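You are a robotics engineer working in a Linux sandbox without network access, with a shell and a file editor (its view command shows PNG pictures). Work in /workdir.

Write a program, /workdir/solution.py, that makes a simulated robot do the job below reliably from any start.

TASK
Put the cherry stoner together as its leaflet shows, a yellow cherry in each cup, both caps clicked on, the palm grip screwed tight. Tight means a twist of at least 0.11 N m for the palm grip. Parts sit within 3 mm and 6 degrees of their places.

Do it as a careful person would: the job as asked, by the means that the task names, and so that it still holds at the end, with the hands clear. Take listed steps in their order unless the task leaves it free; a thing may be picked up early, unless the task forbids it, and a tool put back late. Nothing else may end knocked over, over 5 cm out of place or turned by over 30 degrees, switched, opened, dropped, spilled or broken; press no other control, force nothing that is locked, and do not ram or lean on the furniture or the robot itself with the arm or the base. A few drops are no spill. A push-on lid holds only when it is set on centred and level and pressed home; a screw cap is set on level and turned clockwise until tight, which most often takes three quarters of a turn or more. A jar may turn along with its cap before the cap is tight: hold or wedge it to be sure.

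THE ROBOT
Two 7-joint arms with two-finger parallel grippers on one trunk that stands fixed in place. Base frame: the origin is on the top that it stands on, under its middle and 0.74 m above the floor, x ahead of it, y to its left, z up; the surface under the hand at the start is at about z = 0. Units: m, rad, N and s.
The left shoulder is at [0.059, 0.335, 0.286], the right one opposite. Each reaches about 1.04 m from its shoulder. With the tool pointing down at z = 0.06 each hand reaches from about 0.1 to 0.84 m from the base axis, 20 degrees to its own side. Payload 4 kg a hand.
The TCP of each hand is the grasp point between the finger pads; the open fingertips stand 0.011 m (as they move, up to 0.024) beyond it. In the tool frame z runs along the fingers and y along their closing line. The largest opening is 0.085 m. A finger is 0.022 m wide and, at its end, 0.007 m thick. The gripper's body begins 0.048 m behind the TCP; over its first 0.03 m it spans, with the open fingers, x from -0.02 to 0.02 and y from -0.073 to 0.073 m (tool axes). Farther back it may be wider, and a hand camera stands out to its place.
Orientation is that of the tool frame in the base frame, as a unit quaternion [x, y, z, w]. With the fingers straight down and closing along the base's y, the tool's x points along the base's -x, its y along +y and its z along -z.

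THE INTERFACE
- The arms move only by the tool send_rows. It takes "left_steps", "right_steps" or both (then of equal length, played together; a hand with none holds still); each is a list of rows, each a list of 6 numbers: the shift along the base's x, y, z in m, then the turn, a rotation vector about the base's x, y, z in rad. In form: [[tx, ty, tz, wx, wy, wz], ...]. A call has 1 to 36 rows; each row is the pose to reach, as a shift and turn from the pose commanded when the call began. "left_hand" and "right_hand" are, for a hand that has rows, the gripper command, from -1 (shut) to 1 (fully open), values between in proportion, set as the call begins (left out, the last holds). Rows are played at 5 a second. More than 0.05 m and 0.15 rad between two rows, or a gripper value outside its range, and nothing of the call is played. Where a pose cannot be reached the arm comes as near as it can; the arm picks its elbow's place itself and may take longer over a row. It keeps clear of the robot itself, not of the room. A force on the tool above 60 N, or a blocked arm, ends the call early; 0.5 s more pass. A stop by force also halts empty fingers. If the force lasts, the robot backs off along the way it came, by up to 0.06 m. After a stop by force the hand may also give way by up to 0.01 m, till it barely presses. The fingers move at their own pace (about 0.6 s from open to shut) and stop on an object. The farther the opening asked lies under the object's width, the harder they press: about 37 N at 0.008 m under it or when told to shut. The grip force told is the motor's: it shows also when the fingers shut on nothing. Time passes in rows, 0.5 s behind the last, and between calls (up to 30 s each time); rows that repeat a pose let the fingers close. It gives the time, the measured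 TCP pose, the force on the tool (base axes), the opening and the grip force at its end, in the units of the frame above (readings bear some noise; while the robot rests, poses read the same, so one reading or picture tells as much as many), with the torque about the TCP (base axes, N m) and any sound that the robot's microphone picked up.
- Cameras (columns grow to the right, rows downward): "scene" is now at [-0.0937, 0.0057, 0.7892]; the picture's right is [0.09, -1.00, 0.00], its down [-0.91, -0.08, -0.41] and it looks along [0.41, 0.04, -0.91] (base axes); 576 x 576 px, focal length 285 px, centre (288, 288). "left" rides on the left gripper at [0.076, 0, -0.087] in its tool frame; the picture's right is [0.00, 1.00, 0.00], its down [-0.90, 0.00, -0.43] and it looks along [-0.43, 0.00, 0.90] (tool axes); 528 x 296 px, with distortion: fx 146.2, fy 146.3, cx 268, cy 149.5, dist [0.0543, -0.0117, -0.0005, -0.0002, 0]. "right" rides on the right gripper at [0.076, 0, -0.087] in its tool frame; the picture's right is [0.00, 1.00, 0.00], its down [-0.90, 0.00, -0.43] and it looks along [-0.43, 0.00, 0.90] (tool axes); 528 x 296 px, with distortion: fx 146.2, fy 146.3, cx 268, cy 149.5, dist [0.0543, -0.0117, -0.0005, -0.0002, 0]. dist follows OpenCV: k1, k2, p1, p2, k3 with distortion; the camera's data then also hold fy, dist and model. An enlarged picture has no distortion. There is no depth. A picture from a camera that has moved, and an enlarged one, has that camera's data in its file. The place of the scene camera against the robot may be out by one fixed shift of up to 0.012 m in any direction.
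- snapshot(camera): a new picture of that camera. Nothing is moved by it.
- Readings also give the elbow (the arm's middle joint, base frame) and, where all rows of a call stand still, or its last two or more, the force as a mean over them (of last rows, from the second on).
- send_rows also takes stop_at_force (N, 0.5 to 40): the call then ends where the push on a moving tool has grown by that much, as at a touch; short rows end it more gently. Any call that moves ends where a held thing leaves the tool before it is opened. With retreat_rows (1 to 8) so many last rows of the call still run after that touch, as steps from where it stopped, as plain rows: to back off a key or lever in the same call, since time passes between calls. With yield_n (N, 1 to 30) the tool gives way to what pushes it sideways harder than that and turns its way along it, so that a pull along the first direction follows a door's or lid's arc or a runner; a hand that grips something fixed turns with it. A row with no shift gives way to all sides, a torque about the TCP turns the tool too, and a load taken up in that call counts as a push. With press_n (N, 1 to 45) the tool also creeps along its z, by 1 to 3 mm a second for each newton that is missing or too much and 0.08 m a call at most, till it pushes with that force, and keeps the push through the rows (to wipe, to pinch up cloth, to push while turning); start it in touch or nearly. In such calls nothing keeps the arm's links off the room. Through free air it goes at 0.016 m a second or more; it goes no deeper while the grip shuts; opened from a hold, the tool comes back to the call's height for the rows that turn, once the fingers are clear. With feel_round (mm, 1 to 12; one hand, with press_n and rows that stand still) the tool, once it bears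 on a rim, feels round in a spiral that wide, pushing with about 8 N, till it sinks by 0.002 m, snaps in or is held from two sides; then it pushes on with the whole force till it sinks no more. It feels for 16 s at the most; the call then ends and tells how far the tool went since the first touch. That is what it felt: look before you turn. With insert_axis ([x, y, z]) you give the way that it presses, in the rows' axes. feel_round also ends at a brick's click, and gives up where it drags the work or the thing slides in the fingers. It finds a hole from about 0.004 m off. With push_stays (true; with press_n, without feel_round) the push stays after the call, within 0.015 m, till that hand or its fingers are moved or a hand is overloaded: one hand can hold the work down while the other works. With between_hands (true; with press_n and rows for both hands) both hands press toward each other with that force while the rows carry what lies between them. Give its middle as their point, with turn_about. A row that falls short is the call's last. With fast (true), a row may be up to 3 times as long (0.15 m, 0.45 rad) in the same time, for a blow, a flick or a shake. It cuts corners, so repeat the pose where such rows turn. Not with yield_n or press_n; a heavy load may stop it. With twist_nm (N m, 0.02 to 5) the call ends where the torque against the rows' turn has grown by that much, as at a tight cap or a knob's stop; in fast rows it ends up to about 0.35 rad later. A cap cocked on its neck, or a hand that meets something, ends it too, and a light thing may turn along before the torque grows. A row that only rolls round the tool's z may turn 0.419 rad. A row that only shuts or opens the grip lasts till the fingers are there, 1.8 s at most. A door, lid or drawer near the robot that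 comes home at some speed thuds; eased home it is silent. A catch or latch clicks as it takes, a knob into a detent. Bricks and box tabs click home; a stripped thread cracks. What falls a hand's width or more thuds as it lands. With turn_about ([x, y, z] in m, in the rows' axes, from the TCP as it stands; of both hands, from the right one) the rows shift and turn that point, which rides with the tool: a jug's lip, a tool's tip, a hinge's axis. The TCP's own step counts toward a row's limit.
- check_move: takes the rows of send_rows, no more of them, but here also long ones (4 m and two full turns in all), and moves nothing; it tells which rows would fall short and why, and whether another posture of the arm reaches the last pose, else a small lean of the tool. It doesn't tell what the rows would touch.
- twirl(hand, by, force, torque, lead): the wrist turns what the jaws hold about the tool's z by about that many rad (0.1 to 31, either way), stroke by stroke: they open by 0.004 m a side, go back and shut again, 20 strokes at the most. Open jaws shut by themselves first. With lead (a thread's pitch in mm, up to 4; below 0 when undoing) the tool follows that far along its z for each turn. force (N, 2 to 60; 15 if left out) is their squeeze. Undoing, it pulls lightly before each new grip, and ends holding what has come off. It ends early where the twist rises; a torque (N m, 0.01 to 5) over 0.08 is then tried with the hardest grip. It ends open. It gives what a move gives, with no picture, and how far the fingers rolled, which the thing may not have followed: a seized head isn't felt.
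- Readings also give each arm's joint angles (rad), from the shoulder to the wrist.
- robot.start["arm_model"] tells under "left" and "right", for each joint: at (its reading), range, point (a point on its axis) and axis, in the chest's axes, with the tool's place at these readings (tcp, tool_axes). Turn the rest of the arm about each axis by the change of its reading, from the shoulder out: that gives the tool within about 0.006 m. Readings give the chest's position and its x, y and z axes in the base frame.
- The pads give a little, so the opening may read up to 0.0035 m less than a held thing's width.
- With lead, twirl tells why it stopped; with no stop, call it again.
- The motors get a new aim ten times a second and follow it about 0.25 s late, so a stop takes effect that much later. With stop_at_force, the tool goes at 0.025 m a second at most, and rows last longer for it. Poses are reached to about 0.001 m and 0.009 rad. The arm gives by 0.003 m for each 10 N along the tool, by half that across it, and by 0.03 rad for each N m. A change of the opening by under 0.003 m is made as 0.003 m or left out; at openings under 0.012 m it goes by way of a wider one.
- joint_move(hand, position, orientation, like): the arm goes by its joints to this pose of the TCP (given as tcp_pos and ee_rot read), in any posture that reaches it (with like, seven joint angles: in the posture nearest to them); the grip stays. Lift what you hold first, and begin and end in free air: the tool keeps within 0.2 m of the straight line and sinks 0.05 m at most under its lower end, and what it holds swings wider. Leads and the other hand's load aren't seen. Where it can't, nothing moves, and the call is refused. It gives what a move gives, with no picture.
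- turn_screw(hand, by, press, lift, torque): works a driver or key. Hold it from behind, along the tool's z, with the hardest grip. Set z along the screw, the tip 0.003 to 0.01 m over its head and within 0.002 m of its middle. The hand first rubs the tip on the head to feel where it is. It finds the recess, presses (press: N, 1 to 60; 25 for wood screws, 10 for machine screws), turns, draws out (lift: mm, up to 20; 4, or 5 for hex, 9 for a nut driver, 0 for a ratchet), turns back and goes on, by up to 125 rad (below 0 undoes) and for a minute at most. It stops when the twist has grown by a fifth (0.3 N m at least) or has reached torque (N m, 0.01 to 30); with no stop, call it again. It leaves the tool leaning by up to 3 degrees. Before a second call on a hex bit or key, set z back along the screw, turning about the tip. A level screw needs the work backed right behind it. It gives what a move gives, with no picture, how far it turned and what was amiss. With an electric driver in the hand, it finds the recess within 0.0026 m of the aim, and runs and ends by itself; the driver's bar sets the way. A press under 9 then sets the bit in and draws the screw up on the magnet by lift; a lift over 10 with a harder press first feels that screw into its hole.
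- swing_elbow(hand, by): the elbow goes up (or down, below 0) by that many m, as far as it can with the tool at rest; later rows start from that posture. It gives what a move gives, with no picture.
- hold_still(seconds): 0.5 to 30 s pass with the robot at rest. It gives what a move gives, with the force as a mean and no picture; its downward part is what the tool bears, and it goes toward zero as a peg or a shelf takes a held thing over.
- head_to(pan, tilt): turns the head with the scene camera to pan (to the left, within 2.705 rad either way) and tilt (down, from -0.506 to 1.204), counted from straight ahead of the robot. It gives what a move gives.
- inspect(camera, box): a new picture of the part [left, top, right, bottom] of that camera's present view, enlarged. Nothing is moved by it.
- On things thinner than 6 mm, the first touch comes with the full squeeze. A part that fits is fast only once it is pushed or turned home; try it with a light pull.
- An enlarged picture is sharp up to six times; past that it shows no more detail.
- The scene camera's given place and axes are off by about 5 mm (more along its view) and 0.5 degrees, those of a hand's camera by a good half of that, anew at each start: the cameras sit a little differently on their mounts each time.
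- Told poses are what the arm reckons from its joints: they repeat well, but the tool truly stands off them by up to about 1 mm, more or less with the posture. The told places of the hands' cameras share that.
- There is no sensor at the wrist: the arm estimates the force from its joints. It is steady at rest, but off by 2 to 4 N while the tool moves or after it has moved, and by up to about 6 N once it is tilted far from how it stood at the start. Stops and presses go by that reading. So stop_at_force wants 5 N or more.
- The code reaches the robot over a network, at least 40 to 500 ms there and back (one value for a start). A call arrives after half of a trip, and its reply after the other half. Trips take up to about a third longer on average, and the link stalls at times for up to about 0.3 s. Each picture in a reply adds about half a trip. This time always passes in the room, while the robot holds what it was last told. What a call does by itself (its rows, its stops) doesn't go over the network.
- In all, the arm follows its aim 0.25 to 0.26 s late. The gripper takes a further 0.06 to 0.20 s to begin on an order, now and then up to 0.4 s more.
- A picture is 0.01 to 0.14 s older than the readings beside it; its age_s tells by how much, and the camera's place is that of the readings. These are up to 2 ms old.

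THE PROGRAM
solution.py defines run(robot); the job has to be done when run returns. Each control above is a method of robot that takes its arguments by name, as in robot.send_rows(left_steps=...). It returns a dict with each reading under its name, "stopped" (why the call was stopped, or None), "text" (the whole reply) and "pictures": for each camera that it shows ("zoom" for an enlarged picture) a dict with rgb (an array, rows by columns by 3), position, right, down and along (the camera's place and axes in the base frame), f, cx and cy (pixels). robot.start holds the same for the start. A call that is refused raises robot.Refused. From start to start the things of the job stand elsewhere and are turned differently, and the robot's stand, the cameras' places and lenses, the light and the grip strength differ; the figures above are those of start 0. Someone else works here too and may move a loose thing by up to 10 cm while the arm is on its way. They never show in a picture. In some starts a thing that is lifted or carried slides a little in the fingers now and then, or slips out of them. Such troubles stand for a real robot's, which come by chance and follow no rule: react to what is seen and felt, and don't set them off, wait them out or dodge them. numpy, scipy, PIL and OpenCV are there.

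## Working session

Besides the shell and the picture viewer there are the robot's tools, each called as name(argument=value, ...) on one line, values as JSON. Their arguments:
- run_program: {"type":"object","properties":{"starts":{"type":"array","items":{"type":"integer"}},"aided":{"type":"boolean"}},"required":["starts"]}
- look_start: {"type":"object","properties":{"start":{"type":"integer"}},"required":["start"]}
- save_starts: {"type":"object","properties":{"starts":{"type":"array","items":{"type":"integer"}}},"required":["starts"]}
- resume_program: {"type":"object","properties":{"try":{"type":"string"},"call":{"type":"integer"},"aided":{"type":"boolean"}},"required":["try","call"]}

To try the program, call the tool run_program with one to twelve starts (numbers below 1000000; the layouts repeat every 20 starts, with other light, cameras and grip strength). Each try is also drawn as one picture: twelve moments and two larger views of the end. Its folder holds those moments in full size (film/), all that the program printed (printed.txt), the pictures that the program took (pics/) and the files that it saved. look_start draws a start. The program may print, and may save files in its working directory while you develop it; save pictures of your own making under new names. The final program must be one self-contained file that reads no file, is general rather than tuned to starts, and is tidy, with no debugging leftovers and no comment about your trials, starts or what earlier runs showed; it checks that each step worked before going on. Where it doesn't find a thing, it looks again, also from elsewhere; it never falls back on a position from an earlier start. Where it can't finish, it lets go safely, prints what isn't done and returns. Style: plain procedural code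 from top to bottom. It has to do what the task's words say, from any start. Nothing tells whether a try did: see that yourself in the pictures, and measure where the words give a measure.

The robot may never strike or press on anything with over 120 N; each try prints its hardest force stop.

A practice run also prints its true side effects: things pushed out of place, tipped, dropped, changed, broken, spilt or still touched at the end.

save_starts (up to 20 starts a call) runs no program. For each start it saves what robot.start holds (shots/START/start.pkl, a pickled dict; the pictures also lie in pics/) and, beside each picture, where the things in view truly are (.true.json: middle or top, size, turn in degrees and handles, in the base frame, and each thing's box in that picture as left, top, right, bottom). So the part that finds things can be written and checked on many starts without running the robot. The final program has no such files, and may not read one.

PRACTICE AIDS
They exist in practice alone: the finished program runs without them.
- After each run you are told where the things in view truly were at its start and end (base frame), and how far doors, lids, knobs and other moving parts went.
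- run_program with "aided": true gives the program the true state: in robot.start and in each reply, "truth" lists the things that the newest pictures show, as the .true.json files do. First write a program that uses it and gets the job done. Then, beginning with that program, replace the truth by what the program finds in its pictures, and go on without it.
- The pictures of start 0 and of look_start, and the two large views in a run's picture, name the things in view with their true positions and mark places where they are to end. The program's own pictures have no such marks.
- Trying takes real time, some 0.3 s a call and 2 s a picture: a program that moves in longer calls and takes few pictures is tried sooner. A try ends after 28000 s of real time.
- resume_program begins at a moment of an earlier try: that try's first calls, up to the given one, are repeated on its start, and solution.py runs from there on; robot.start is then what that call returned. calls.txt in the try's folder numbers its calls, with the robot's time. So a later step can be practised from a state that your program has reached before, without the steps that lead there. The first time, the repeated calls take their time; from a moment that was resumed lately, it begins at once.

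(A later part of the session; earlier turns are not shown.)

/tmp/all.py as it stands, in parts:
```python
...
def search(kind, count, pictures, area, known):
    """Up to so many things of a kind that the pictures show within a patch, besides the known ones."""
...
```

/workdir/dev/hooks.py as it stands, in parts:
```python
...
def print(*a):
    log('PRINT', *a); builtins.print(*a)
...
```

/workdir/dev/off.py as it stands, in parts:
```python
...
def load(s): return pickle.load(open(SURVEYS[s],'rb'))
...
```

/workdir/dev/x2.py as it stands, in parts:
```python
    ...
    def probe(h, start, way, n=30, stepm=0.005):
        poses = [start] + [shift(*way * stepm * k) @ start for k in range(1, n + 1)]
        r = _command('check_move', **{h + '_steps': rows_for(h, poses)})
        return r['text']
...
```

```bash
cd /workdir; cat src/50_planning.py src/60_looking.py
```

```text
# ---------------------------------------------------------------- planning

HOVER = 0.07
ROOMY = 0.02


def skin(pieces, spacing):
    """Points spread over the surfaces of convex pieces."""
    points = []
    for piece in pieces:
        for corners in piece[ConvexHull(piece).simplices]:
            count = int(np.linalg.norm(corners - np.roll(corners, 1, 0), axis=1).max() / spacing) + 1
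            i, j = np.tril_indices(count + 1)
            points.append(np.column_stack([count - i, i - j, j]) / count @ corners)
    points = np.vstack(points)
    return points[np.unique((points / (0.7 * spacing)).round(), axis=0, return_index=True)[1]]


SKINS = {kind: skin(pieces, 0.014 if kind == "leaflet" else 0.005) for kind, pieces in SOLIDS.items()}
TRUNK_SKIN = skin(TRUNK, 0.014)


def obstacles(but=None):
    """Points on everything that stands on the table, but for one thing."""
    points = [apply(thing.pose, SKINS[thing.kind]) for thing in S.things if thing is not but]
    points += [np.column_stack([S.clutter, np.full(len(S.clutter), height)]) for height in (0.02, 0.06, 0.1, 0.13)]
    return np.vstack(points + [TRUNK_SKIN])


def clearance(pieces, poses, points, floor=-1.0, enough=ROOMY):
    """The least gap between the points and pieces that move through the poses, up to what is enough.

    The search ends as soon as the gap falls below the floor.
    """
    boxes = boxes_round(pieces)
    centre, half = boxes_round([np.vstack(pieces)])
    least = enough
    for pose in poses:
        local = (points - pose[:3, 3]) @ pose[:3, :3]
        for axis in (2, 0, 1):
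            local = local[np.abs(local[:, axis] - centre[0, axis]) < half[0, axis] + least]
        if len(local):
            least = min(least, least_gap(boxes, local))
        if least < floor:
            break
    return least


def within(points, places, reach):
    """The points that lie over the patch of table round these places."""
    low, high = np.min(places, axis=0)[:2] - reach, np.max(places, axis=0)[:2] + reach
    return points[((points[:, :2] > low) & (points[:, :2] < high)).all(1)]


def lowest(pieces, pose):
    return apply(pose, np.vstack(pieces))[:, 2].min()


def backed_off(pose, by):
    return pose @ shift(z=-by)


def raised(pose, by):
    return shift(z=by) @ pose


def awkwardness(hand, poses):
    """Strain on the joints, with a price on working close by the shoulder or far across."""
    poses = np.asarray(poses)
    wrists = poses[..., :2, 3] - WRIST_TO_TCP * poses[..., :2, 2]
    return (strain(hand, poses) + ramp(np.linalg.norm(wrists - shoulder_place(hand), axis=-1), 0.33, 0.15)
            + 0.6 * ramp(SIDE[hand] * wrists[..., 1], 0.1, -0.5))


def route(hand, start, goal, gap, points, load=None):
    """The stops of the lowest roomy way that goes straight up, across and straight down; None without one.

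    The load is the kind of thing in the hand and its pose in the tool frame.
    """
    points = points[points[:, 2] > 0.07 - ROOMY]
    bodies = [(gripper_blocks(gap), np.eye(4))] + ([(SOLIDS[load[0]], load[1])] if load else [])
    best, best_gap = None, 0.004
    for detour, height in itertools.product((0, 1, 2), np.arange(0.1, 0.37, 0.015)):
        stops = [raised(pose, max(0, height - pose[2, 3])) for pose in (start, goal)]
        if detour:
            via = stops[detour - 1].copy()
            via[:3, 3] = (stops[0][:3, 3] + stops[1][:3, 3]) / 2 + [0.04, 0, 0]
            stops.insert(1, via)
        poses = trace(hand, stops)
        poses = [pose for pair in zip(stops[:1] + poses, poses) for pose in glide(hand, *pair, fine=3)] + stops[:1]
        if (min(lowest(pieces, pose @ hold) for pieces, hold in bodies for pose in poses) < 0.07
                or np.isinf(strain(hand, stops)).any()):
            continue
        least = min(clearance(pieces, [pose @ hold for pose in poses], points, best_gap) for pieces, hold in bodies)
        if least > best_gap:
            best, best_gap = stops, least + 0.001
        if best_gap > ROOMY:
            break
    return best


def ways_to_hold(seen):
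    """Grasps of a resting thing, cheapest first, each with the tool's pose in the frame that it rests in."""
    width, height, beyond = np.array(seen.pinch[:3]) / 1000
    flips = (0, np.pi) if seen.turns == 2 else (0,)
    openings = ((0, 0.018, 0), (0.4, 0.009, 0), (1.2, 0.009, 0.0028), (1.2, 0.009, -0.0028))
    ways = []
    for along, lean, flip in itertools.product(seen.pinch[3], (0, 12, -12, 24, -24, 35, -35, 45, -45), flips):
        pose = tool_pose([along / 1000, 0, height], flip, np.radians(lean)) @ shift(z=beyond - tip_depth(width))
        pose = raised(pose, max(0, 0.002 - lowest(gripper_blocks(width), pose)))
        hold = inverse(pose) @ seen.rest
        if seen.kind == "cherry":
            hold = shift(*apply(hold, [0, 0, height])) @ turn(y=np.pi) @ shift(z=-height)
        cost = abs(lean) / 40 + abs(abs(along) - abs(seen.pinch[3][0])) / 30
        ways += [SimpleNamespace(cost=cost + price, pose=pose @ shift(y=aside), hold=hold, width=width,
                                 gap=width + spare, lean=lean, style=(along, lean, flip))
                 for price, spare, aside in openings]
    return sorted(ways, key=lambda way: way.cost)


def spins(seen):
    """The turns about the vertical that leave a resting thing as it is."""
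    return np.array([turn(z=yaw) for yaw in np.linspace(0, 2 * np.pi, (24, 2, 1)[seen.turns], endpoint=False)])


def cheapest_pose(hand, poses, prices, gap, points, limit):
    """Of tool poses for taking or leaving a thing, the best one and its cost, if that is below the limit.

    What lies under the fingertips only has to be missed; for all else, a narrow gap has its price.
    """
    costs = prices + awkwardness(hand, np.array([poses, backed_off(poses, HOVER)])).max(0)
    costs[poses[:, 2, 2] > -0.55] = np.inf
    pieces, best = gripper_blocks(gap), None
    for index in np.argsort(costs):
        if costs[index] >= limit:
            break
        pose = poses[index]
        near = within(points, [pose[:3, 3], apply(pose, [0, 0, -0.4])], 0.13)
        under = near[:, 2] < lowest(pieces, pose) - 0.001
        least = clearance(pieces, [backed_off(pose, by) for by in (0, 0.02, 0.045, HOVER)], near[~under], 0.001, 0.009)
        cost = costs[index] + ((0.009 - least) / 0.0045)**2
        if least >= 0.001 and cost < limit:
            best, limit = pose, cost
    return best, limit


def best_plan(things, targets, prices=0.0, straight=False):
    """The cheapest way to take one of these things and leave it at one of the target poses, or None."""
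    best, limit = None, 8.0
    for thing, hand in sorted(itertools.product(things, HANDS),
                              key=lambda pair: awkwardness(pair[1], tool_pose(middle(pair[0]), SIDE[pair[1]] * 2.0))):
        points = obstacles(but=thing)
        resting = thing.pose @ inverse(thing.seen.rest) @ spins(thing.seen)
        placings = {}
        for way in ways_to_hold(thing.seen):
            cost = way.cost + 0.1 * (hand != S.busy_hand)
            if cost >= limit or straight and way.lean:
                continue
            pick, cost = cheapest_pose(hand, resting @ way.pose, cost, way.gap, points, limit)
            if pick is None:
                continue
            if way.style not in placings:
                places = np.array(targets) @ inverse(way.hold)
                placings[way.style] = cheapest_pose(hand, places, prices + 0.15 * (1 - places[:, 0, 0]),
                                                    way.width + 0.009, points, limit)
            place, price = placings[way.style]
            if place is not None and cost + price < limit:
                limit = cost + price - 0.05
                best = SimpleNamespace(thing=thing, hand=hand, way=way, cost=cost + price, target=place @ way.hold,
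                                       grasp=inverse(thing.pose) @ pick)
        if limit < 0.7:
            break
    return best


def free_spots(thing):
    """Poses on the bare table, with room around them, in which a thing can rest as it does now, with prices."""
    area = grid([0.12, S.base.pose[1, 3] - 0.38], np.array([0.62, S.base.pose[1, 3] + 0.38]), 0.004)
    cells = ((obstacles(but=thing)[:, :2] - area.low) / area.step).round().astype(int)
    free = np.ones(area.shape, bool)
    free[tuple(cells[((cells >= 0) & (cells < area.shape)).all(1)].T)] = False
    room = ndimage.distance_transform_edt(np.pad(free, 1))[1:-1, 1:-1] * area.step
    outline = apply(thing.seen.rest, SKINS[thing.kind])[::7]
    turns = [turn(z=yaw) for yaw in np.arange(24) * np.pi / 12]
    spots = []
    for cell in np.argwhere(room[::4, ::4] > 0.02) * 4:
        place = area.low + area.step * cell
        for spin in turns if thing.seen.turns else turns[:1]:
            covered = apply(spin, outline)[:, :2] / area.step + cell
            spare = ndimage.map_coordinates(room, covered.T, order=0).min()
            if spare > 0.012:
                price = 2 * ramp(spare, 0.045, 0.012) + np.linalg.norm(place - thing.pose[:2, 3])
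                nearest = min(np.linalg.norm(place - shoulder_place(hand)) for hand in HANDS)
                spots.append((price + 20 * max(0, 0.3 - nearest) + 5 * max(0, 0.22 - place[0]), shift(*place) @ spin))
    spots = sorted(spots, key=lambda spot: spot[0])[:60]
    spots = [(price, pose @ spin @ thing.seen.rest) for price, pose in spots
             for spin in (turns[::2] if not thing.seen.turns else turns[:1])]
    return [pose for _, pose in spots], np.array([price for price, _ in spots])


# ---------------------------------------------------------------- looking the table over

# Places of view for the left hand, mirrored for the right: x, y from the base, z, yaw and lean in degrees.
VIEWPOINTS = [(0.46, 0.36, 0.31, 0, 15), (0.42, 0.25, 0.24, 90, 0), (0.41, 0.17, 0.24, 180, 0),
              (0.42, 0.2, 0.31, 235, -12)]
MORE_VIEWPOINTS = [(0.33, 0.14, 0.24, 200, -10), (0.38, 0.36, 0.26, 170, -15), (0.44, 0.2, 0.3, 40, 10),
                   (0.42, 0.15, 0.3, -30, 10)]


def home(hand):
    return tool_pose([0.445, SIDE[hand] * 0.6, 0.33], SIDE[hand] * 2.0)


def move_both(goals):
    play({hand: trace(hand, [S.aim[hand], goals(hand)]) + [goals(hand)] for hand in HANDS}, gap=0.085)


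def clear_the_view():
    move_both(lambda hand: raised(S.aim[hand], max(0, 0.32 - S.aim[hand][2, 3])))
    move_both(home)
    for hand in HANDS:
        if distance(tool(hand), home(hand)) > 0.01 or np.abs(joints(hand) - postures(hand, home(hand)))[3:].max() > 0.6:
            jump(hand, home(hand))
    S.busy_hand = None


def scene_view():
    tile = block((-190, 190), (-190, 190), (0,))
    return [picture for x, y in itertools.product((0.17, 0.52), (-0.48, -0.16, 0.16, 0.48))
            for picture in photograph("scene", tile + [x, y, 0])]


def hand_views(viewpoints, centre):
    views = []
    for x, y, z, yaw, lean in viewpoints:
        move_both(lambda hand: tool_pose([x, centre + SIDE[hand] * y, z], SIDE[hand] * np.radians(yaw), np.radians(lean)))
        views += [[enlarge(hand, [u, v, u + 212, v + 119]) for u in (64, 260) for v in (0, 100)] for hand in HANDS]
    return views


def take_stock(pictures, area):
    """Finds everything on the table; the parts that are mounted are only checked."""
    mounted = [thing for thing in S.things if thing.step]
    S.clutter = np.zeros((0, 2))
    S.things = search("base", 1, pictures, area, [])
    if not S.things:
        return ["base"]
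    S.base = S.things[0]
    S.base.pose = flat_pose(*S.base.pose[:2, 3], 0, yaw_of(S.base.pose) % np.pi)
    for thing in mounted:
        thing.pose = S.base.pose @ thing.step.seat
        if sits_right(thing, pictures):
            S.things.append(thing)
    for kind in ("tray", "plate", "leaflet", "bar", "cherry holder", "spring holder", "bar holder",
                 "palm grip", "cap", "cherry", "spring"):
        if kind == "cherry holder":
            S.clutter = find_clutter(pictures, area, S.things)
        bars = [bar for bar in loose("bar") if bar.seen.upright]
        if kind == "bar holder" and bars:
            S.things.append(SimpleNamespace(kind="hidden bar holder", step=None,
                                            pose=flat_pose(*bars[0].pose[:2, 3], 0, yaw_of(bars[0].pose))))
        elif shortfall(kind):
            S.things += search(kind, shortfall(kind), pictures, area, S.things)
    return [kind for kind in PARTS if shortfall(kind)]


def shortfall(kind):
    return PARTS.get(kind, 1) - sum(thing.kind == kind for thing in S.things)


def loose(*kinds):
    return [thing for thing in S.things if thing.kind in (kinds or PARTS) and not thing.step]


def survey():
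    """Looks the whole table over with all cameras, and from more places while a part is missing."""
    clear_the_view()
    views = [scene_view()]
    S.clutter = np.zeros((0, 2))
    bases = search("base", 1, views[0], grid([0.1, -0.45], np.array([0.65, 0.45]), 0.002), [])
    centre = np.clip(bases[0].pose[1, 3], -0.2, 0.2) if bases else 0.0
    for viewpoints in (VIEWPOINTS, MORE_VIEWPOINTS):
        views += hand_views(viewpoints, centre)
        clear_the_view()
        if not S.calibrated:
            calibrate(views, grid([0.03, centre - 0.55], np.array([0.66, centre + 0.55]), 0.001))
            S.calibrated = True
        missing = take_stock(sum(views, []), grid([-0.04, centre - 0.6], np.array([0.76, centre + 0.56]), 0.002))
        if not missing:
            break
    return missing


def close_ups(kind, pose, cameras):
    """Pictures of the place where a thing should be; two from a hand's camera if the thing is long."""
    corners = np.vstack(SOLIDS[kind])
    (x0, y0, z0), (x1, y1, z1) = 1000 * corners.min(0) - 12, 1000 * corners.max(0) + 12
    pictures = []
    for camera in cameras:
        for span in ((x0, 10), (-10, x1)) if x1 > 90 and camera != "scene" else ((x0, x1),):
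            pictures += photograph(camera, apply(pose, block(span, (y0, y1), (z0, z1))))
    return pictures


def confirm(thing, pictures, doubt=0.003):
    """Refines where a resting thing is; a setback if it is not there any more."""
    spread = [doubt, doubt, 0, 0, 0, 0.03 * (thing.seen.turns > 0)]
    pose, match = fit(thing.seen, thing.pose, pictures, shift(*middle(thing)), spread)
    if match < 0.3 or distance(pose, thing.pose) > 0.007:
        raise Setback(f"the {thing.kind} is not where it was")
    thing.pose = pose


def sight_base(camera):
    """The base's pose as a camera sees it from where it is; a setback if the base is not in its place."""
    base = copy.copy(S.base)
    covering = [thing for thing in S.things if thing.step] + [load.thing for load in S.load.values() if load]
    confirm(base, without(close_ups("base", base.pose, [camera]), covering), 0.0015)
    return base.pose


def sits_right(thing, pictures):
    """Whether the pictures show a mounted part in its seat."""
    tilt = 0.02 * (thing.seen.turns > 0)
    pose, match = fit(thing.seen, thing.pose, pictures, shift(*middle(thing)), [0.002] * 3 + [tilt] * 3)
    corners = SOLIDS[thing.kind][0]
    return match > 0.25 and np.linalg.norm(apply(pose, corners) - apply(thing.pose, corners), axis=1).max() < 0.004
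```

```bash
cd /workdir; cat src/70_handling.py src/80_job.py; cat build.sh dev/hooks.py
```

```text
# ---------------------------------------------------------------- handling

TOUCH = 8.0
TIGHT = 0.3


def creep(hand, *stops, force=TOUCH):
    """Moves slowly and stops at a touch; tells whether the hand arrived."""
    return move(hand, *stops, stop_at_force=force)


def heard(sound):
    return sound in str(S.reading.get("heard"))


def travel(hand, goal, gap):
    """Brings a hand over the table to a pose; the other hand makes way first."""
    if S.busy_hand == OTHER[hand]:
        travel(S.busy_hand, home(S.busy_hand), 0.085)
    S.busy_hand = hand
    load = S.load[hand]
    stops = route(hand, S.aim[hand], goal, gap, obstacles(but=load and load.thing), load and (load.thing.kind, load.hold))
    if stops is None:
        raise Setback("there is no clear way for the hand")
    across = trace(hand, stops)
    poses = trace(hand, [S.aim[hand], stops[0]]) + stops[:1] * 2 + across + stops[-1:]
    arrived = play({hand: poses}, gap=None if load else gap)
    if not arrived and not S.reading["stopped"]:
        arrived = jump(hand, stops[-1])
    if not arrived or distance(goal, stops[-1]) > 0.001 and not creep(hand, goal):
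        raise Setback("the hand did not get through")


def check_grip(hand):
    load = S.load[hand]
    if abs(opening(hand) - load.width + 0.0015) > (0.0028 if load.thing.kind == "cherry" else 0.004):
        raise Setback(f"the {load.thing.kind} is not in the fingers")


def grip(hand, thing, way):
    """Shuts the fingers on a thing; a cherry is only squeezed a little."""
    set_gap(hand, way.width - 0.005 if thing.kind == "cherry" else 0)
    S.load[hand] = SimpleNamespace(thing=thing, hold=way.hold, width=way.width)
    check_grip(hand)


def take(plan):
    hand, thing = plan.hand, plan.thing
    travel(hand, backed_off(thing.pose @ plan.grasp, HOVER), plan.way.gap)
    confirm(thing, close_ups(thing.kind, thing.pose, [hand]))
    pick = thing.pose @ plan.grasp
    if not creep(hand, backed_off(pick, HOVER - 0.01), pick):
        creep(hand, backed_off(pick, HOVER))
        raise Setback(f"the fingers met something on their way to the {thing.kind}")
    confirm(copy.copy(thing), close_ups(thing.kind, thing.pose, [hand]))
    grip(hand, thing, plan.way)
    if not creep(hand, raised(pick, 0.025), backed_off(pick, HOVER), force=15):
        raise Setback(f"the {thing.kind} did not come up")
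    check_grip(hand)


def look_at_load(hand):
    """Measures how the thing sits in the fingers; tells whether it has slid in them."""
    check_grip(hand)
    load = S.load[hand]
    kind, expected = load.thing.kind, tool(hand) @ load.hold
    spread = [0.003, 0.001, 0.003, 0, 0, 0] if kind == "cherry" else [0.003, 0.0003, 0.003, 0.003, 0.05, 0.004]
    pose, match = fit(UPRIGHT[kind], expected, close_ups(kind, expected, [hand, "scene"]),
                      tool(hand) @ shift(z=0.015), spread)
    if match < 0.25:
        raise Setback(f"the {kind} cannot be made out in the fingers")
    corners = SOLIDS[kind][0]
    slid = np.linalg.norm(apply(pose, corners) - apply(expected, corners), axis=1).max() > 0.003
    if slid:
        load.hold = inverse(tool(hand)) @ pose
    load.thing.pose = tool(hand) @ load.hold
    return slid


def let_go(hand):
    load = S.load[hand]
    set_gap(hand, max(opening(hand), load.width + 0.009))
    S.load[hand] = None
    if not creep(hand, backed_off(S.aim[hand], HOVER)):
        raise Setback(f"the fingers did not come free of the {load.thing.kind}")


def set_down(hand, target):
    """Leaves the held thing on the table."""
    load = S.load[hand]
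    thing, place = load.thing, target @ inverse(load.hold)
    travel(hand, raised(place, HOVER), load.width)
    check_grip(hand)
    creep(hand, place)
    thing.pose = target
    let_go(hand)
    confirm(thing, close_ups(thing.kind, thing.pose, [hand]))


def insert(hand, step, spin, base):
    """Brings the held part down into its seat, spun about the vertical as given."""
    load = S.load[hand]

    def above(height):
        return raised(base @ step.seat @ spin, height) @ inverse(load.hold)

    travel(hand, above(max(step.entry + 0.025, 0.16 - step.seat[2, 3] if step.kind == "tray" else 0.05)), load.width)
    look_at_load(hand)
    if UPRIGHT[step.kind].turns:
        sight_base("scene")
    else:
        base = sight_base(hand)
    for nudge in ((0, 0), (0, 0), (1, 0), (-1, 0), (0, 1), (0, -1)):
        aside = shift(*0.0012 * np.array(nudge))
        if not creep(hand, aside @ above(step.entry + 0.012), aside @ above(step.entry + 0.005)):
            raise Setback(f"the {step.kind} met something above its seat")
        if look_at_load(hand):
            creep(hand, aside @ above(step.entry + 0.005))
        if step.entry > 0.02 and (not creep(hand, aside @ above(step.entry - 0.008)) or look_at_load(hand)):
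            continue
        creep(hand, aside @ above(step.rest), force=step.force)
        if (tool(hand) @ load.hold)[2, 3] < step.seat[2, 3] + max(step.rest, 0) + 0.0025:
            return
    raise Setback(f"the {step.kind} does not go into its seat")


def click_home(hand, step):
    """Pushes on a cap with the shut fingertips until it snaps, or stands firm at its full depth."""
    top = S.base.pose @ step.seat @ shift(z=0.02)
    pose = tool_pose(top[:3, 3] + tip_depth(0) * UP, yaw_of(S.aim[hand] @ turn(y=np.pi)))
    move(hand, raised(pose, 0.03), gap=0)
    creep(hand, raised(pose, -0.009), force=25)
    done = heard("snap") or tool(hand)[2, 3] < pose[2, 3]
    creep(hand, raised(pose, 0.05))
    return done


def screw_down(hand):
    """Turns the palm grip until the twist rises, and once more to be sure."""
    rolled = 0
    for _ in range(6):
        reply = command("twirl", hand=hand, by=16, torque=TIGHT, lead=1.0)
        forget_aim(hand)
        rolled += reply["fingers rolled"]
        if reply["stopped"] and reply["fingers rolled"] < 0.3:
            return rolled > 15
    return False


def mount(plan, step):
    hand, thing = plan.hand, plan.thing
    spin = turn(z=yaw_of(inverse(S.base.pose) @ plan.target))
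    base = S.base.pose
    if UPRIGHT[step.kind].turns:
        travel(hand, raised(plan.target, 0.16 - step.seat[2, 3]) @ inverse(plan.way.hold), plan.way.gap)
        base = sight_base(hand)
    take(plan)
    insert(hand, step, spin, base)
    fast = heard("snap") if step.kind == "cap" else screw_down(hand) if step.kind == "palm grip" else True
    thing.seen, thing.pose = UPRIGHT[thing.kind], S.base.pose @ step.seat
    let_go(hand)
    if not sits_right(thing, close_ups(thing.kind, thing.pose, [hand, "scene"])):
        raise Setback(f"the {thing.kind} is not in its seat")
    if not fast and not (step.kind == "cap" and click_home(hand, step)):
        raise Setback(f"the {thing.kind} is not fast")
    thing.step = step


# ---------------------------------------------------------------- the job

def in_the_way(kind, pose, part):
    """The loose things that a long part would meet on its way up from a pose."""
    if not UPRIGHT[kind].turns:
        return []
    path = [raised(pose, height) for height in (0.004, 0.012, 0.02, 0.03, 0.045)]
    return [thing for thing in loose() if thing is not part
            and clearance(SOLIDS[kind], path, apply(thing.pose, SKINS[thing.kind])) < 0.0005]


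def set_aside(things):
    """Moves one of these things to a free spot; tells whether there was one that could be moved."""
    for thing in things:
        plan = best_plan([thing], *free_spots(thing))
        if plan:
            take(plan)
            set_down(plan.hand, plan.target)
            return True
    return False


def work_on(step):
    """Mounts a part, or else moves one thing that hinders that."""
    parts = loose(step.kind)
    if not parts:
        raise Setback(f"no {step.kind} can be found")
    seat = S.base.pose @ step.seat
    if set_aside(in_the_way(step.kind, parts[0].pose, parts[0]) + in_the_way(step.kind, seat, parts[0])):
        return
    plan = best_plan(parts, seat @ spins(UPRIGHT[step.kind]), straight=step.kind == "palm grip")
    if plan:
        mount(plan, step)
        return
    neighbours = [thing for thing in loose() if thing is not parts[0] and distance(thing.pose, parts[0].pose) < 0.08]
    if not set_aside(parts + neighbours):
        raise Setback(f"the {step.kind} cannot be reached")


def open_steps():
    return [step for step in STEPS if not any(thing.step is step for thing in S.things)]


def free_hands():
    """After a setback: sets down what a hand still holds, and backs both hands off."""
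    for hand in HANDS:
        load = S.load[hand]
        if load:
            set_gap(hand, load.width + 0.009)
            S.load[hand] = None
        if tool(hand)[2, 3] < 0.2:
            creep(hand, backed_off(S.aim[hand], 0.05))


def begin(robot):
    S.robot, S.reading, S.lens = robot, robot.start, robot.start["pictures"]
    S.mount = {camera: np.eye(4) for camera in S.lens}
    S.wood = {camera: np.array([4.9, 0.27, 0.55]) for camera in S.lens}
    S.aim, S.aim_count, S.load = {}, {}, dict.fromkeys(HANDS)
    S.things, S.busy_hand, S.calibrated = [], None, False
    for hand in HANDS:
        forget_aim(hand)


def run(robot):
    begin(robot)
    for _ in range(8):
        try:
            survey()
            for _ in range(40):
                if open_steps():
                    work_on(open_steps()[0])
            break
        except Setback as setback:
            print(f"Setback: {setback}.")
            free_hands()
    clear_the_view()
    if open_steps():
        print("Not done:", ", ".join(step.kind for step in open_steps()))
#!/bin/sh
# usage: build.sh final | build.sh dev [TRUTH=0/1] [KEEP=0/1] [RESUME=path] [EXTRA=file]
cd /workdir
cat src/*.py > solution.py
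if [ "$1" != final ]; then
  shift; TRUTH=0; KEEP=1; RESUME=; EXTRA=; STOP=1
  for a in "$@"; do eval "$a"; done
  printf '\nTRUTH_SHOTS = %s; KEEP = %s; RESUME = "%s"; STOP = %s\n' $TRUTH $KEEP "$RESUME" $STOP >> solution.py
  cat dev/hooks.py >> solution.py
  [ -n "$EXTRA" ] && cat $EXTRA >> solution.py
fi
python3 -m py_compile solution.py && wc -l solution.py


# ================================================================ dev hooks
import builtins, pickle, time, traceback, functools, os
np.set_printoptions(precision=4, suppress=True, linewidth=200)
LOG = open('log.txt', 'w')
D = SimpleNamespace(n=0, pics=0, last=None, aided=False)
def log(*a):
    builtins.print('[%d %.0f]' % (D.n, S.reading.get('clock', 0)), *a, file=LOG, flush=True)
def mm(p): return np.round(np.asarray(p) * 1000, 1).tolist()
def six(M): return mm(M[:3, 3]) + np.round(np.degrees(Rotation.from_matrix(M[:3, :3]).as_rotvec()), 1).tolist()
def swivel(hand):
    m = np.array([1, SIDE[hand], 1]); T = tool(hand)
    span = (T[:3, 3] - WRIST_TO_TCP * T[:3, 2]) * m - SHOULDER; a = unit(span); o = unit(np.cross(UP, a))
    e = np.array(S.reading[hand + '_elbow']) * m - SHOULDER
    return np.arctan2(e @ o, e @ np.cross(a, o))
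def print(*a):
    log('PRINT', *a); builtins.print(*a)
NAMES = {'stone tray': 'tray', 'cup plate': 'plate', 'yellow cherry': 'cherry', 'return spring': 'spring', 'punch bar': 'bar', 'post cap': 'cap', 'palm grip': 'palm grip', 'stoner base': 'base'}
def truth(kind, pose, cams=('scene',)):
    if not (D.aided and TRUTH_SHOTS): return ''
    c = apply(pose, boxes_round([np.vstack(SOLIDS[kind])])[0][0])
    for cam in cams:
        L = [t for t in _command('snapshot', camera=cam).get('truth', []) if NAMES.get(t['name']) == kind]; D.n += 1
        if L:
            t = min(L, key=lambda t: np.linalg.norm(c - t['centre']))
            if np.linalg.norm(c - t['centre']) < 0.05:
                return 'TRUE-belief %s tilt %s dyaw %.1f' % (mm(np.array(t['centre']) - c), t['tilt'], (t['yaw'] - np.degrees(yaw_of(pose)) + 90) % 180 - 90)
    return 'no truth'
_command = command
def command(name, **k):
    r = _command(name, **k); D.n += 1
    if name == 'inspect': D.pics += 1
    elif name == 'send_rows':
        for h in HANDS:
            if h + '_steps' in k:
                extra = {q: v for q, v in k.items() if not q.endswith('_steps') and not q.startswith(OTHER[h])}
                odd = {q: v for q, v in r.items() if not q.startswith(('left_', 'right_', 'chest', 'head', 'left joints', 'right joints')) and q not in ('text', 'truth', 'pictures', 'clock') and v}
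                odd = {q[:40]: (v[:12] + '..' + v[v.find(':'):][:32] if q == 'stopped' else str(v)[:80]) for q, v in odd.items()}
                log('   rows', h, len(k[h + '_steps']), ' '.join('%s=%s' % (q.replace('stop_at_force', 'stop').replace(h + '_', ''), round(v, 2) if isinstance(v, float) else v) for q, v in extra.items()), '->', mm(tool(h)[:3, 3]), 'gap %.1f' % (1000 * opening(h)), 'F', np.round(r[h + '_contact_force'], 1).tolist(), ('sw %.2f' % swivel(h)) if not -0.1 < swivel(h) < 0.7 else '', odd or '')
    elif name != 'snapshot':
        log('   ', name, {q: v for q, v in k.items() if not q.endswith('_steps')}, {q: v for q, v in r.items() if not q.startswith(('left_', 'right_', 'chest', 'head', 'left joints', 'right joints')) and q not in ('text', 'truth', 'pictures', 'clock') and v})
    return r
_fit = fit
def fit(seen, pose, pictures, *a, **k):
    out = _fit(seen, pose, pictures, *a, **k); D.last = (seen.kind, pose, out[0], out[1], len(pictures), pictures, seen); return out
def fit_text():
    kind, a, b, match, n, pictures, seen = D.last; c = SOLIDS[kind][0].mean(0)
    if KEEP:
        pickle.dump(dict(kind=kind, seen=SIGHTS.index(seen), before=a, after=b, match=match, mount=S.mount, tools={h: tool(h) for h in HANDS},
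                         pictures=[dict(camera=p.camera, rgb=cv2.imencode('.png', p.rgb)[1], told=p.told, f=p.f, centre=p.centre, clear=np.packbits(p.clear), wood=p.wood) for p in pictures]), open('fit%04d.pkl' % D.n, 'wb'))
    return '%s match %.2f moved %s turned %s (%d pics to #%d)' % (kind, match, mm(apply(b, c) - apply(a, c)), np.round(np.degrees(rotation_between(a, b)), 1).tolist(), n, D.pics)
def wrap(name, before=None, after=None):
    inner = globals().get(name)
    if inner is None: return
    def outer(*a, **k):
        if before: before(*a, **k)
        t = time.process_time()
        try:
            out = inner(*a, **k)
        except Setback as e:
            if after and D.last and name in FITTERS: log(' ', name, 'FAILED', fit_text())
            raise
        D.dt = time.process_time() - t
        if after: after(out, *a, **k)
        return out
    globals()[name] = outer
FITTERS = ('confirm', 'look_at_load', 'sits_right')
def clear_last(*a, **k): D.last = None
wrap('confirm', clear_last, lambda out, thing, *a, **k: log('  confirm', fit_text()))
wrap('sits_right', clear_last, lambda out, thing, *a, **k: log('  sits_right', out, fit_text()))
wrap('look_at_load', clear_last, lambda out, hand, *a, **k: log('  load', 'SLID' if out else '', fit_text(), truth(S.load[hand].thing.kind, S.load[hand].thing.pose, (hand, 'scene'))))
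wrap('calibrate', None, lambda out, *a: log('calibrate', out, '%.1fs' % D.dt))
wrap('take_stock', None, lambda out, *a: log('stock missing', out, '%.1fs' % D.dt, 'clutter', len(S.clutter), [(t.kind, [int(v) for v in mm(t.pose[:3, 3])], round(float(getattr(t, 'merit', 0)), 2)) for t in S.things if not t.step]))
wrap('best_plan', None, lambda p, things, *a, **k: log(' plan', things[0].kind, '%.1fs' % D.dt, p and (p.hand, 'cost %.2f' % p.cost, p.way.style, 'gap', mm(p.way.gap), 'from', mm(p.thing.pose[:3, 3]), 'to', mm(p.target[:3, 3]))))
def save_state(*a):
    st = {k: v for k, v in vars(S).items() if k not in ('robot', 'reading', 'lens')}
    st['lens'] = {c: {q: (np.zeros(np.shape(v), np.uint8) if q == 'rgb' else v) for q, v in L.items()} for c, L in S.lens.items()}
    st['lens'] = {c: dict(L, rgb=np.broadcast_to(0, L['rgb'].shape).shape) for c, L in st['lens'].items()}
    pickle.dump((st, STEPS, SIGHTS), open('state%04d.pkl' % D.n, 'wb'))
wrap('work_on', lambda step: (save_state(), log('WORK', step.kind, mm(step.seat[:3, 3]))))
class Stop(BaseException): pass
def _stop(*a, **k):
    D.setbacks = getattr(D, 'setbacks', 0) + 1
    if D.setbacks >= STOP: raise Stop()
wrap('free_hands', _stop)
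_run = run
def run(robot):
    D.aided = 'truth' in robot.start
    global begin, survey
    if RESUME:
        st, steps, sights = pickle.load(open(RESUME, 'rb')); D.n = int(RESUME[-8:-4])
        for L in st['lens'].values(): L['rgb'] = np.zeros(L['rgb'], np.uint8)
        ident = lambda L, x: [k for k, y in enumerate(L) if y is x][0]
        for t in st['things']:
            if t.step: t.step = STEPS[ident(steps, t.step)]
            if hasattr(t, 'seen'): t.seen = SIGHTS[ident(sights, t.seen)]
        real_survey = survey
        def begin(robot):
            vars(S).update(st); S.robot, S.reading = robot, robot.start
        def survey(*a, **k):
            global survey
            survey = real_survey
            return []
    try:
        (globals().get('experiment') or _run)(robot)
    except Stop: log('STOP')
    except Exception:
        log(traceback.format_exc()); builtins.print('CRASH', traceback.format_exc()[-600:])
    if D.aided or 1:
        try: log('FINAL', [(NAMES[t['name']], t['centre'], t['tilt']) for t in _command('snapshot', camera='scene').get('truth', []) if t['name'] in NAMES])
        except Exception: pass
    log('END cpu %.0f' % time.process_time(), 'pics', D.pics)
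```

```bash
cd /workdir; ls dev; cat dev/off.py dev/plan.py dev/x2.py
```

```text
cal.py
cal0.py
cal1.py
crops.py
det.py
detall.sh
dims.py
e1.py
e2.py
e3.py
e4.py
e5.py
e6.py
e7.py
fv.py
hooks.py
lib0.py
m0.npy
m1.npy
mounts
off.py
plan.py
planall.sh
sb.sh
shim.py
show.py
spr.py
stat.py
truth.json
truth.py
x1.py
x2.py
import glob,re,pickle,json,sys,time,os
os.chdir('/workdir')
exec(compile(''.join(open(f).read() for f in sorted(glob.glob('src/*.py'))),'all.py','exec'))
open('/tmp/all.py','w').write(''.join(open(f).read() for f in sorted(glob.glob('src/*.py'))))
np.set_printoptions(precision=4, suppress=True, linewidth=200)
TRUTH={int(k):v for k,v in json.load(open('dev/truth.json')).items()}
SURVEYS={int(re.search(r'start(\d+)',f).group(1)):f for f in glob.glob('runs/01[01]_start*/survey.pkl')}
def load(s): return pickle.load(open(SURVEYS[s],'rb'))
def mm(p): return np.round(np.asarray(p) * 1000, 1).tolist()
from PIL import Image, ImageDraw
def sheet(items,out='/tmp/a.png',cols=3,scale=1.0):
    ims=[]
    for n,a in items:
        a=np.asarray(a)
        if a.dtype!=np.uint8: a=np.clip(a*255,0,255).astype(np.uint8)
        i=Image.fromarray(a).convert('RGB'); i=i.resize((int(i.width*scale),int(i.height*scale)),Image.LANCZOS)
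        ImageDraw.Draw(i).text((3,3),str(n),fill=(255,0,255)); ims.append(i)
    w=max(i.width for i in ims); h=max(i.height for i in ims)
    M=Image.new('RGB',(w*cols,h*((len(ims)+cols-1)//cols)))
    for k,i in enumerate(ims): M.paste(i,((k%cols)*w,(k//cols)*h))
    M.save(out)
def elbow_for(hand,pose,sw=0.2):
    m=np.array([1,SIDE[hand],1]); span=(pose[:3,3]-WRIST_TO_TCP*pose[:3,2])*m-SHOULDER; L=np.linalg.norm(span); a=span/L
    o=unit(np.cross(UP,a)); h=np.cos(sw)*np.cross(a,o)+np.sin(sw)*o; c=(UPPER_ARM**2+L*L-FOREARM**2)/(2*UPPER_ARM*L)
    return (SHOULDER+UPPER_ARM*(c*a+np.sqrt(1-c*c)*h))*m
def survey(s,cal=True):
    d=load(s); S.mount={c:np.eye(4) for c in ('scene','left','right')}; S.wood={c:np.array([4.9,.27,.55]) for c in S.mount}
    if cal: S.mount=pickle.load(open(f'/workdir/dev/mounts/mount{s}.pkl','rb'))
    for v in d['views']:
        for p in v:
            pieces=list(TRUNK)
            for h,(T,g) in p.grippers.items():
                e=elbow_for(h,T); pieces+=[limb(SHOULDER*[1,SIDE[h],1],e,0.075),limb(e,apply(T,[0,0,-WRIST_TO_TCP]),0.06)]+[apply(T,b) for b in gripper_blocks(g)]
            develop(p,pieces)
    return d['views']
def six(M): return np.r_[M[:3,3],Rotation.from_matrix(M[:3,:3]).as_rotvec()]*1000
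def wire(p,pieces,col=(0,255,0),scale=1,img=None):
    im=cv2.resize(p.rgb,None,fx=scale,fy=scale,interpolation=cv2.INTER_CUBIC) if img is None else img
    for q in pieces:
        if apply(inverse(camera_pose(p)),q)[:,2].min()<0.005: continue
        uv=(project(p,q)+0.5)*scale-0.5
        cv2.polylines(im,[cv2.convexHull((uv*16).round().astype(np.int32))],True,col,1,cv2.LINE_AA,4)
    return im
def cropat(p,im,pts,scale,m=10):
    uv=project(p,pts)*scale; lo=np.maximum(uv.min(0).astype(int)-m,0); hi=np.minimum(uv.max(0).astype(int)+m,im.shape[1::-1])
    return im[lo[1]:hi[1],lo[0]:hi[0]] if (hi-lo).min()>30 and np.prod(hi-lo)>0.6*np.prod(np.ptp(uv,axis=0)) else None
def tpose(t): return flat_pose(*t['centre'][:2],t['centre'][2]-t['size'][2]/2,np.radians(t['yaw']))
exec(open('/workdir/dev/off.py').read())
def tool(h): return shift(9,9,9)
def desc(p):
    pick=p.thing.pose@p.grasp
    return '%s %s c%.1f%s%s'%(p.thing.kind[:3],p.hand[0],p.cost,' L%d'%p.way.lean if p.way.lean else '',' n' if p.way.gap-p.way.width<.01 else '')
def go(p,target,entry):
    h=p.hand; pick=p.thing.pose@p.grasp; cur=S.at[h] if S.busy_hand==h else home(h)
    r1=route(h,cur,backed_off(pick,HOVER),p.way.gap,obstacles())
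    pl=target@inverse(p.way.hold)
    r2=route(h,backed_off(pick,HOVER),raised(pl,entry),p.way.width,obstacles(p.thing),(p.thing.kind,p.way.hold))
    S.at[h]=backed_off(pl,HOVER); S.busy_hand=h; p.thing.pose=target
    f=lambda r:'NONE' if r is None else '%d%s'%(100*min(q[2,3] for q in r),'v'*(len(r)-2))
    out.append(desc(p)+' '+f(r1)+'/'+f(r2))
def take(p): S.p=p
def set_down(h,t): go(S.p,t,HOVER); out[-1]='ASIDE '+out[-1]+'@%d,%d'%tuple(t[:2,3]*1000)
def mount(p,step):
    go(p,p.target,max(step.entry + 0.025, 0.16 - step.seat[2, 3] if step.kind == "tray" else 0.05)); p.thing.step=step; p.thing.seen=UPRIGHT[step.kind]
for s in map(int,sys.argv[1:]):
    S.things,S.clutter=pickle.load(open(f'/tmp/world{s}.pkl','rb')); S.base=S.things[0]; S.busy_hand=None; S.at={}; out=[]; t0=time.time()
    for t in S.things:
        t.seen=[q for q in SIGHTS if q.kind==t.kind and q.upright==t.seen.upright][0]
    for bar in loose('bar'):
        if bar.seen.upright: S.things.append(SimpleNamespace(kind="hidden bar holder", step=None,pose=flat_pose(*bar.pose[:2, 3], 0, yaw_of(bar.pose))))
    for i in range(20):
        if not open_steps(): break
        st=open_steps()[0]
        if st.kind=='bar' and not loose('bar')[0].seen.upright:
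            b=loose('bar')[0]; b.step=st; b.pose=S.base.pose@st.seat; out.append('HANDOVER'); continue
        try: work_on(st)
        except Setback as e:
            out.append(str(e).upper()); S.things.append(SimpleNamespace(kind=st.kind,step=st,pose=S.base.pose@st.seat))
    print(s,'%.0fs'%(time.time()-t0),'; '.join(o for o in out if 'c0.' not in o or 'ASIDE' in o or 'NONE' in o or 'v' in o or ' L' in o)[:700],flush=True)
def experiment(robot):
    begin(robot); clear_the_view(); out = []
    def probe(h, start, way, n=30, stepm=0.005):
        poses = [start] + [shift(*way * stepm * k) @ start for k in range(1, n + 1)]
        r = _command('check_move', **{h + '_steps': rows_for(h, poses)})
        return r['text']
    h = 'right'
    move(h, tool_pose([0.3, 0.1, 0.25], -1.5))
    for z in (0.03, 0.1, 0.2):
        for ang in (-70, -30):
            for yaw in (0, 90, 180):
                for lean in (0, 20):
                    d = np.array([np.cos(np.radians(ang)), np.sin(np.radians(ang)), 0])
                    place = np.r_[SHOULDER[:2], z] + 0.2 * d
                    P = tool_pose(place, np.radians(ang - yaw))
                    P = shift(*place) @ turn(*np.cross(UP, d) * np.radians(lean)) @ shift(*-place) @ P
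                    t = probe(h, P, -d)
                    out.append(('shoulder', z, ang, yaw, lean, P, t))
    for z in (0.03, 0.12, 0.2):
        for ang in (0, 50, -50):
            for yaw in (0, 90, 180):
                for lean in (0, 20):
                    d = np.array([np.cos(np.radians(ang)), np.sin(np.radians(ang)), 0])
                    place = np.r_[0, 0, z] + 0.2 * d
                    P = tool_pose(place, np.radians(ang - yaw))
                    P = shift(*place) @ turn(*np.cross(UP, d) * np.radians(lean)) @ shift(*-place) @ P
                    out.append(('trunk', z, ang, yaw, lean, P, probe(h, P, -d)))
    pickle.dump(out, open('probe.pkl', 'wb')); log(out[0][-1]); log(out[40][-1])
```

```bash
cd /workdir; cat > /tmp/p.py <<'E'
import pickle,re,numpy as np
P=pickle.load(open('runs/018_start40/probe.pkl','rb'))
print(len(P))
print(P[0][-1][:900])
for what,z,ang,yaw,lean,pose,text in P:
    m=re.search(r'[Rr]ows? (\d+)',text)
    why=re.findall(r'would meet[^.;)]*|robot\'s body|joint \d at its end|out of reach',text)
    print(what,z,round(ang,2),round(yaw,2),round(lean,2), m and 200-5*(int(m.group(1))-1), set(why))
E
python3 /tmp/p.py | cut -c1-400 | head -150
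```

```text
90
right hand would fall short: row 12, 13, 14, 15, 16, 17, 18, 19, 20, 21, 22, 23, 24, 25, 26, 27, 28, 29, 30, 31 (row 12: the arm would meet the robot's body; short by 0.005 m and 0.0 rad; no clear posture reaches the last pose from here)
shoulder 0.03 -70 0 0 145 {"would meet the robot's body"}
shoulder 0.03 -70 0 20 105 {"would meet the robot's body"}
shoulder 0.03 -70 90 0 120 {"would meet the robot's body"}
shoulder 0.03 -70 90 20 105 {"would meet the robot's body"}
shoulder 0.03 -70 180 0 105 {'would meet the other arm'}
shoulder 0.03 -70 180 20 70 {"would meet the robot's body"}
shoulder 0.03 -30 0 0 150 {"would meet the robot's body"}
shoulder 0.03 -30 0 20 105 {"would meet the robot's body"}
shoulder 0.03 -30 90 0 125 {"would meet the robot's body"}
shoulder 0.03 -30 90 20 110 {"would meet the robot's body"}
shoulder 0.03 -30 180 0 105 {'would meet the other arm'}
shoulder 0.03 -30 180 20 75 {"would meet the robot's body"}
shoulder 0.1 -70 0 0 145 {"would meet the robot's body"}
shoulder 0.1 -70 0 20 110 {'would meet the other arm'}
shoulder 0.1 -70 90 0 120 {"would meet the robot's body"}
shoulder 0.1 -70 90 20 105 {"would meet the robot's body"}
shoulder 0.1 -70 180 0 105 {"would meet the robot's body"}
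shoulder 0.1 -70 180 20 70 {"would meet the robot's body"}
shoulder 0.1 -30 0 0 145 {"would meet the robot's body"}
shoulder 0.1 -30 0 20 110 {'would meet the other arm'}
shoulder 0.1 -30 90 0 125 {"would meet the robot's body"}
shoulder 0.1 -30 90 20 110 {"would meet the robot's body"}
shoulder 0.1 -30 180 0 105 {"would meet the robot's body"}
shoulder 0.1 -30 180 20 75 {"would meet the robot's body"}
shoulder 0.2 -70 0 0 160 {'would meet the other arm'}
shoulder 0.2 -70 0 20 115 {'would meet the other arm'}
shoulder 0.2 -70 90 0 130 {'would meet the other arm'}
shoulder 0.2 -70 90 20 115 {'would meet the other arm'}
shoulder 0.2 -70 180 0 115 {'would meet the other arm'}
shoulder 0.2 -70 180 20 85 {'would meet the other arm'}
shoulder 0.2 -30 0 0 160 {'would meet the other arm'}
shoulder 0.2 -30 0 20 115 {'would meet the other arm'}
shoulder 0.2 -30 90 0 130 {'would meet the other arm'}
shoulder 0.2 -30 90 20 115 {'would meet the other arm'}
shoulder 0.2 -30 180 0 115 {'would meet the other arm'}
shoulder 0.2 -30 180 20 85 {'would meet the other arm'}
trunk 0.03 0 0 0 100 {"would meet the robot's body"}
trunk 0.03 0 0 20 55 {"would meet the robot's body"}
trunk 0.03 0 90 0 105 {"would meet the robot's body"}
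trunk 0.03 0 90 20 100 {"would meet the robot's body"}
trunk 0.03 0 180 0 65 {"would meet the robot's body"}
trunk 0.03 0 180 20 None set()
trunk 0.03 50 0 0 105 {"would meet the robot's body"}
trunk 0.03 50 0 20 60 {"would meet the robot's body"}
trunk 0.03 50 90 0 105 {"would meet the robot's body"}
trunk 0.03 50 90 20 100 {"would meet the robot's body"}
trunk 0.03 50 180 0 65 {"would meet the robot's body"}
trunk 0.03 50 180 20 None set()
trunk 0.03 -50 0 0 200 {'joint 4 at its end'}
trunk 0.03 -50 0 20 200 {'joint 4 at its end'}
trunk 0.03 -50 90 0 200 {'joint 4 at its end'}
trunk 0.03 -50 90 20 200 {'joint 4 at its end'}
trunk 0.03 -50 180 0 200 set()
trunk 0.03 -50 180 20 200 {'joint 4 at its end'}
trunk 0.12 0 0 0 80 {"would meet the robot's body"}
trunk 0.12 0 0 20 None set()
trunk 0.12 0 90 0 75 {"would meet the robot's body"}
trunk 0.12 0 90 20 60 {"would meet the robot's body"}
trunk 0.12 0 180 0 None set()
trunk 0.12 0 180 20 None set()
trunk 0.12 50 0 0 85 {"would meet the robot's body"}
trunk 0.12 50 0 20 None set()
trunk 0.12 50 90 0 80 {"would meet the robot's body"}
trunk 0.12 50 90 20 60 {"would meet the robot's body"}
trunk 0.12 50 180 0 50 {"would meet the robot's body"}
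trunk 0.12 50 180 20 None set()
trunk 0.12 -50 0 0 85 {"would meet the robot's body"}
trunk 0.12 -50 0 20 200 {'joint 4 at its end'}
trunk 0.12 -50 90 0 80 {"would meet the robot's body"}
trunk 0.12 -50 90 20 200 {'joint 4 at its end'}
trunk 0.12 -50 180 0 50 {"would meet the robot's body"}
trunk 0.12 -50 180 20 200 {'joint 4 at its end'}
trunk 0.2 0 0 0 60 {"would meet the robot's body"}
trunk 0.2 0 0 20 None set()
trunk 0.2 0 90 0 55 {"would meet the robot's body"}
trunk 0.2 0 90 20 None set()
trunk 0.2 0 180 0 None set()
trunk 0.2 0 180 20 None set()
trunk 0.2 50 0 0 None set()
trunk 0.2 50 0 20 None set()
trunk 0.2 50 90 0 60 {"would meet the robot's body"}
trunk 0.2 50 90 20 None set()
trunk 0.2 50 180 0 None set()
trunk 0.2 50 180 20 None set()
trunk 0.2 -50 0 0 None set()
trunk 0.2 -50 0 20 None set()
trunk 0.2 -50 90 0 60 {"would meet the robot's body"}
trunk 0.2 -50 90 20 None set()
trunk 0.2 -50 180 0 None set()
trunk 0.2 -50 180 20 None set()
```

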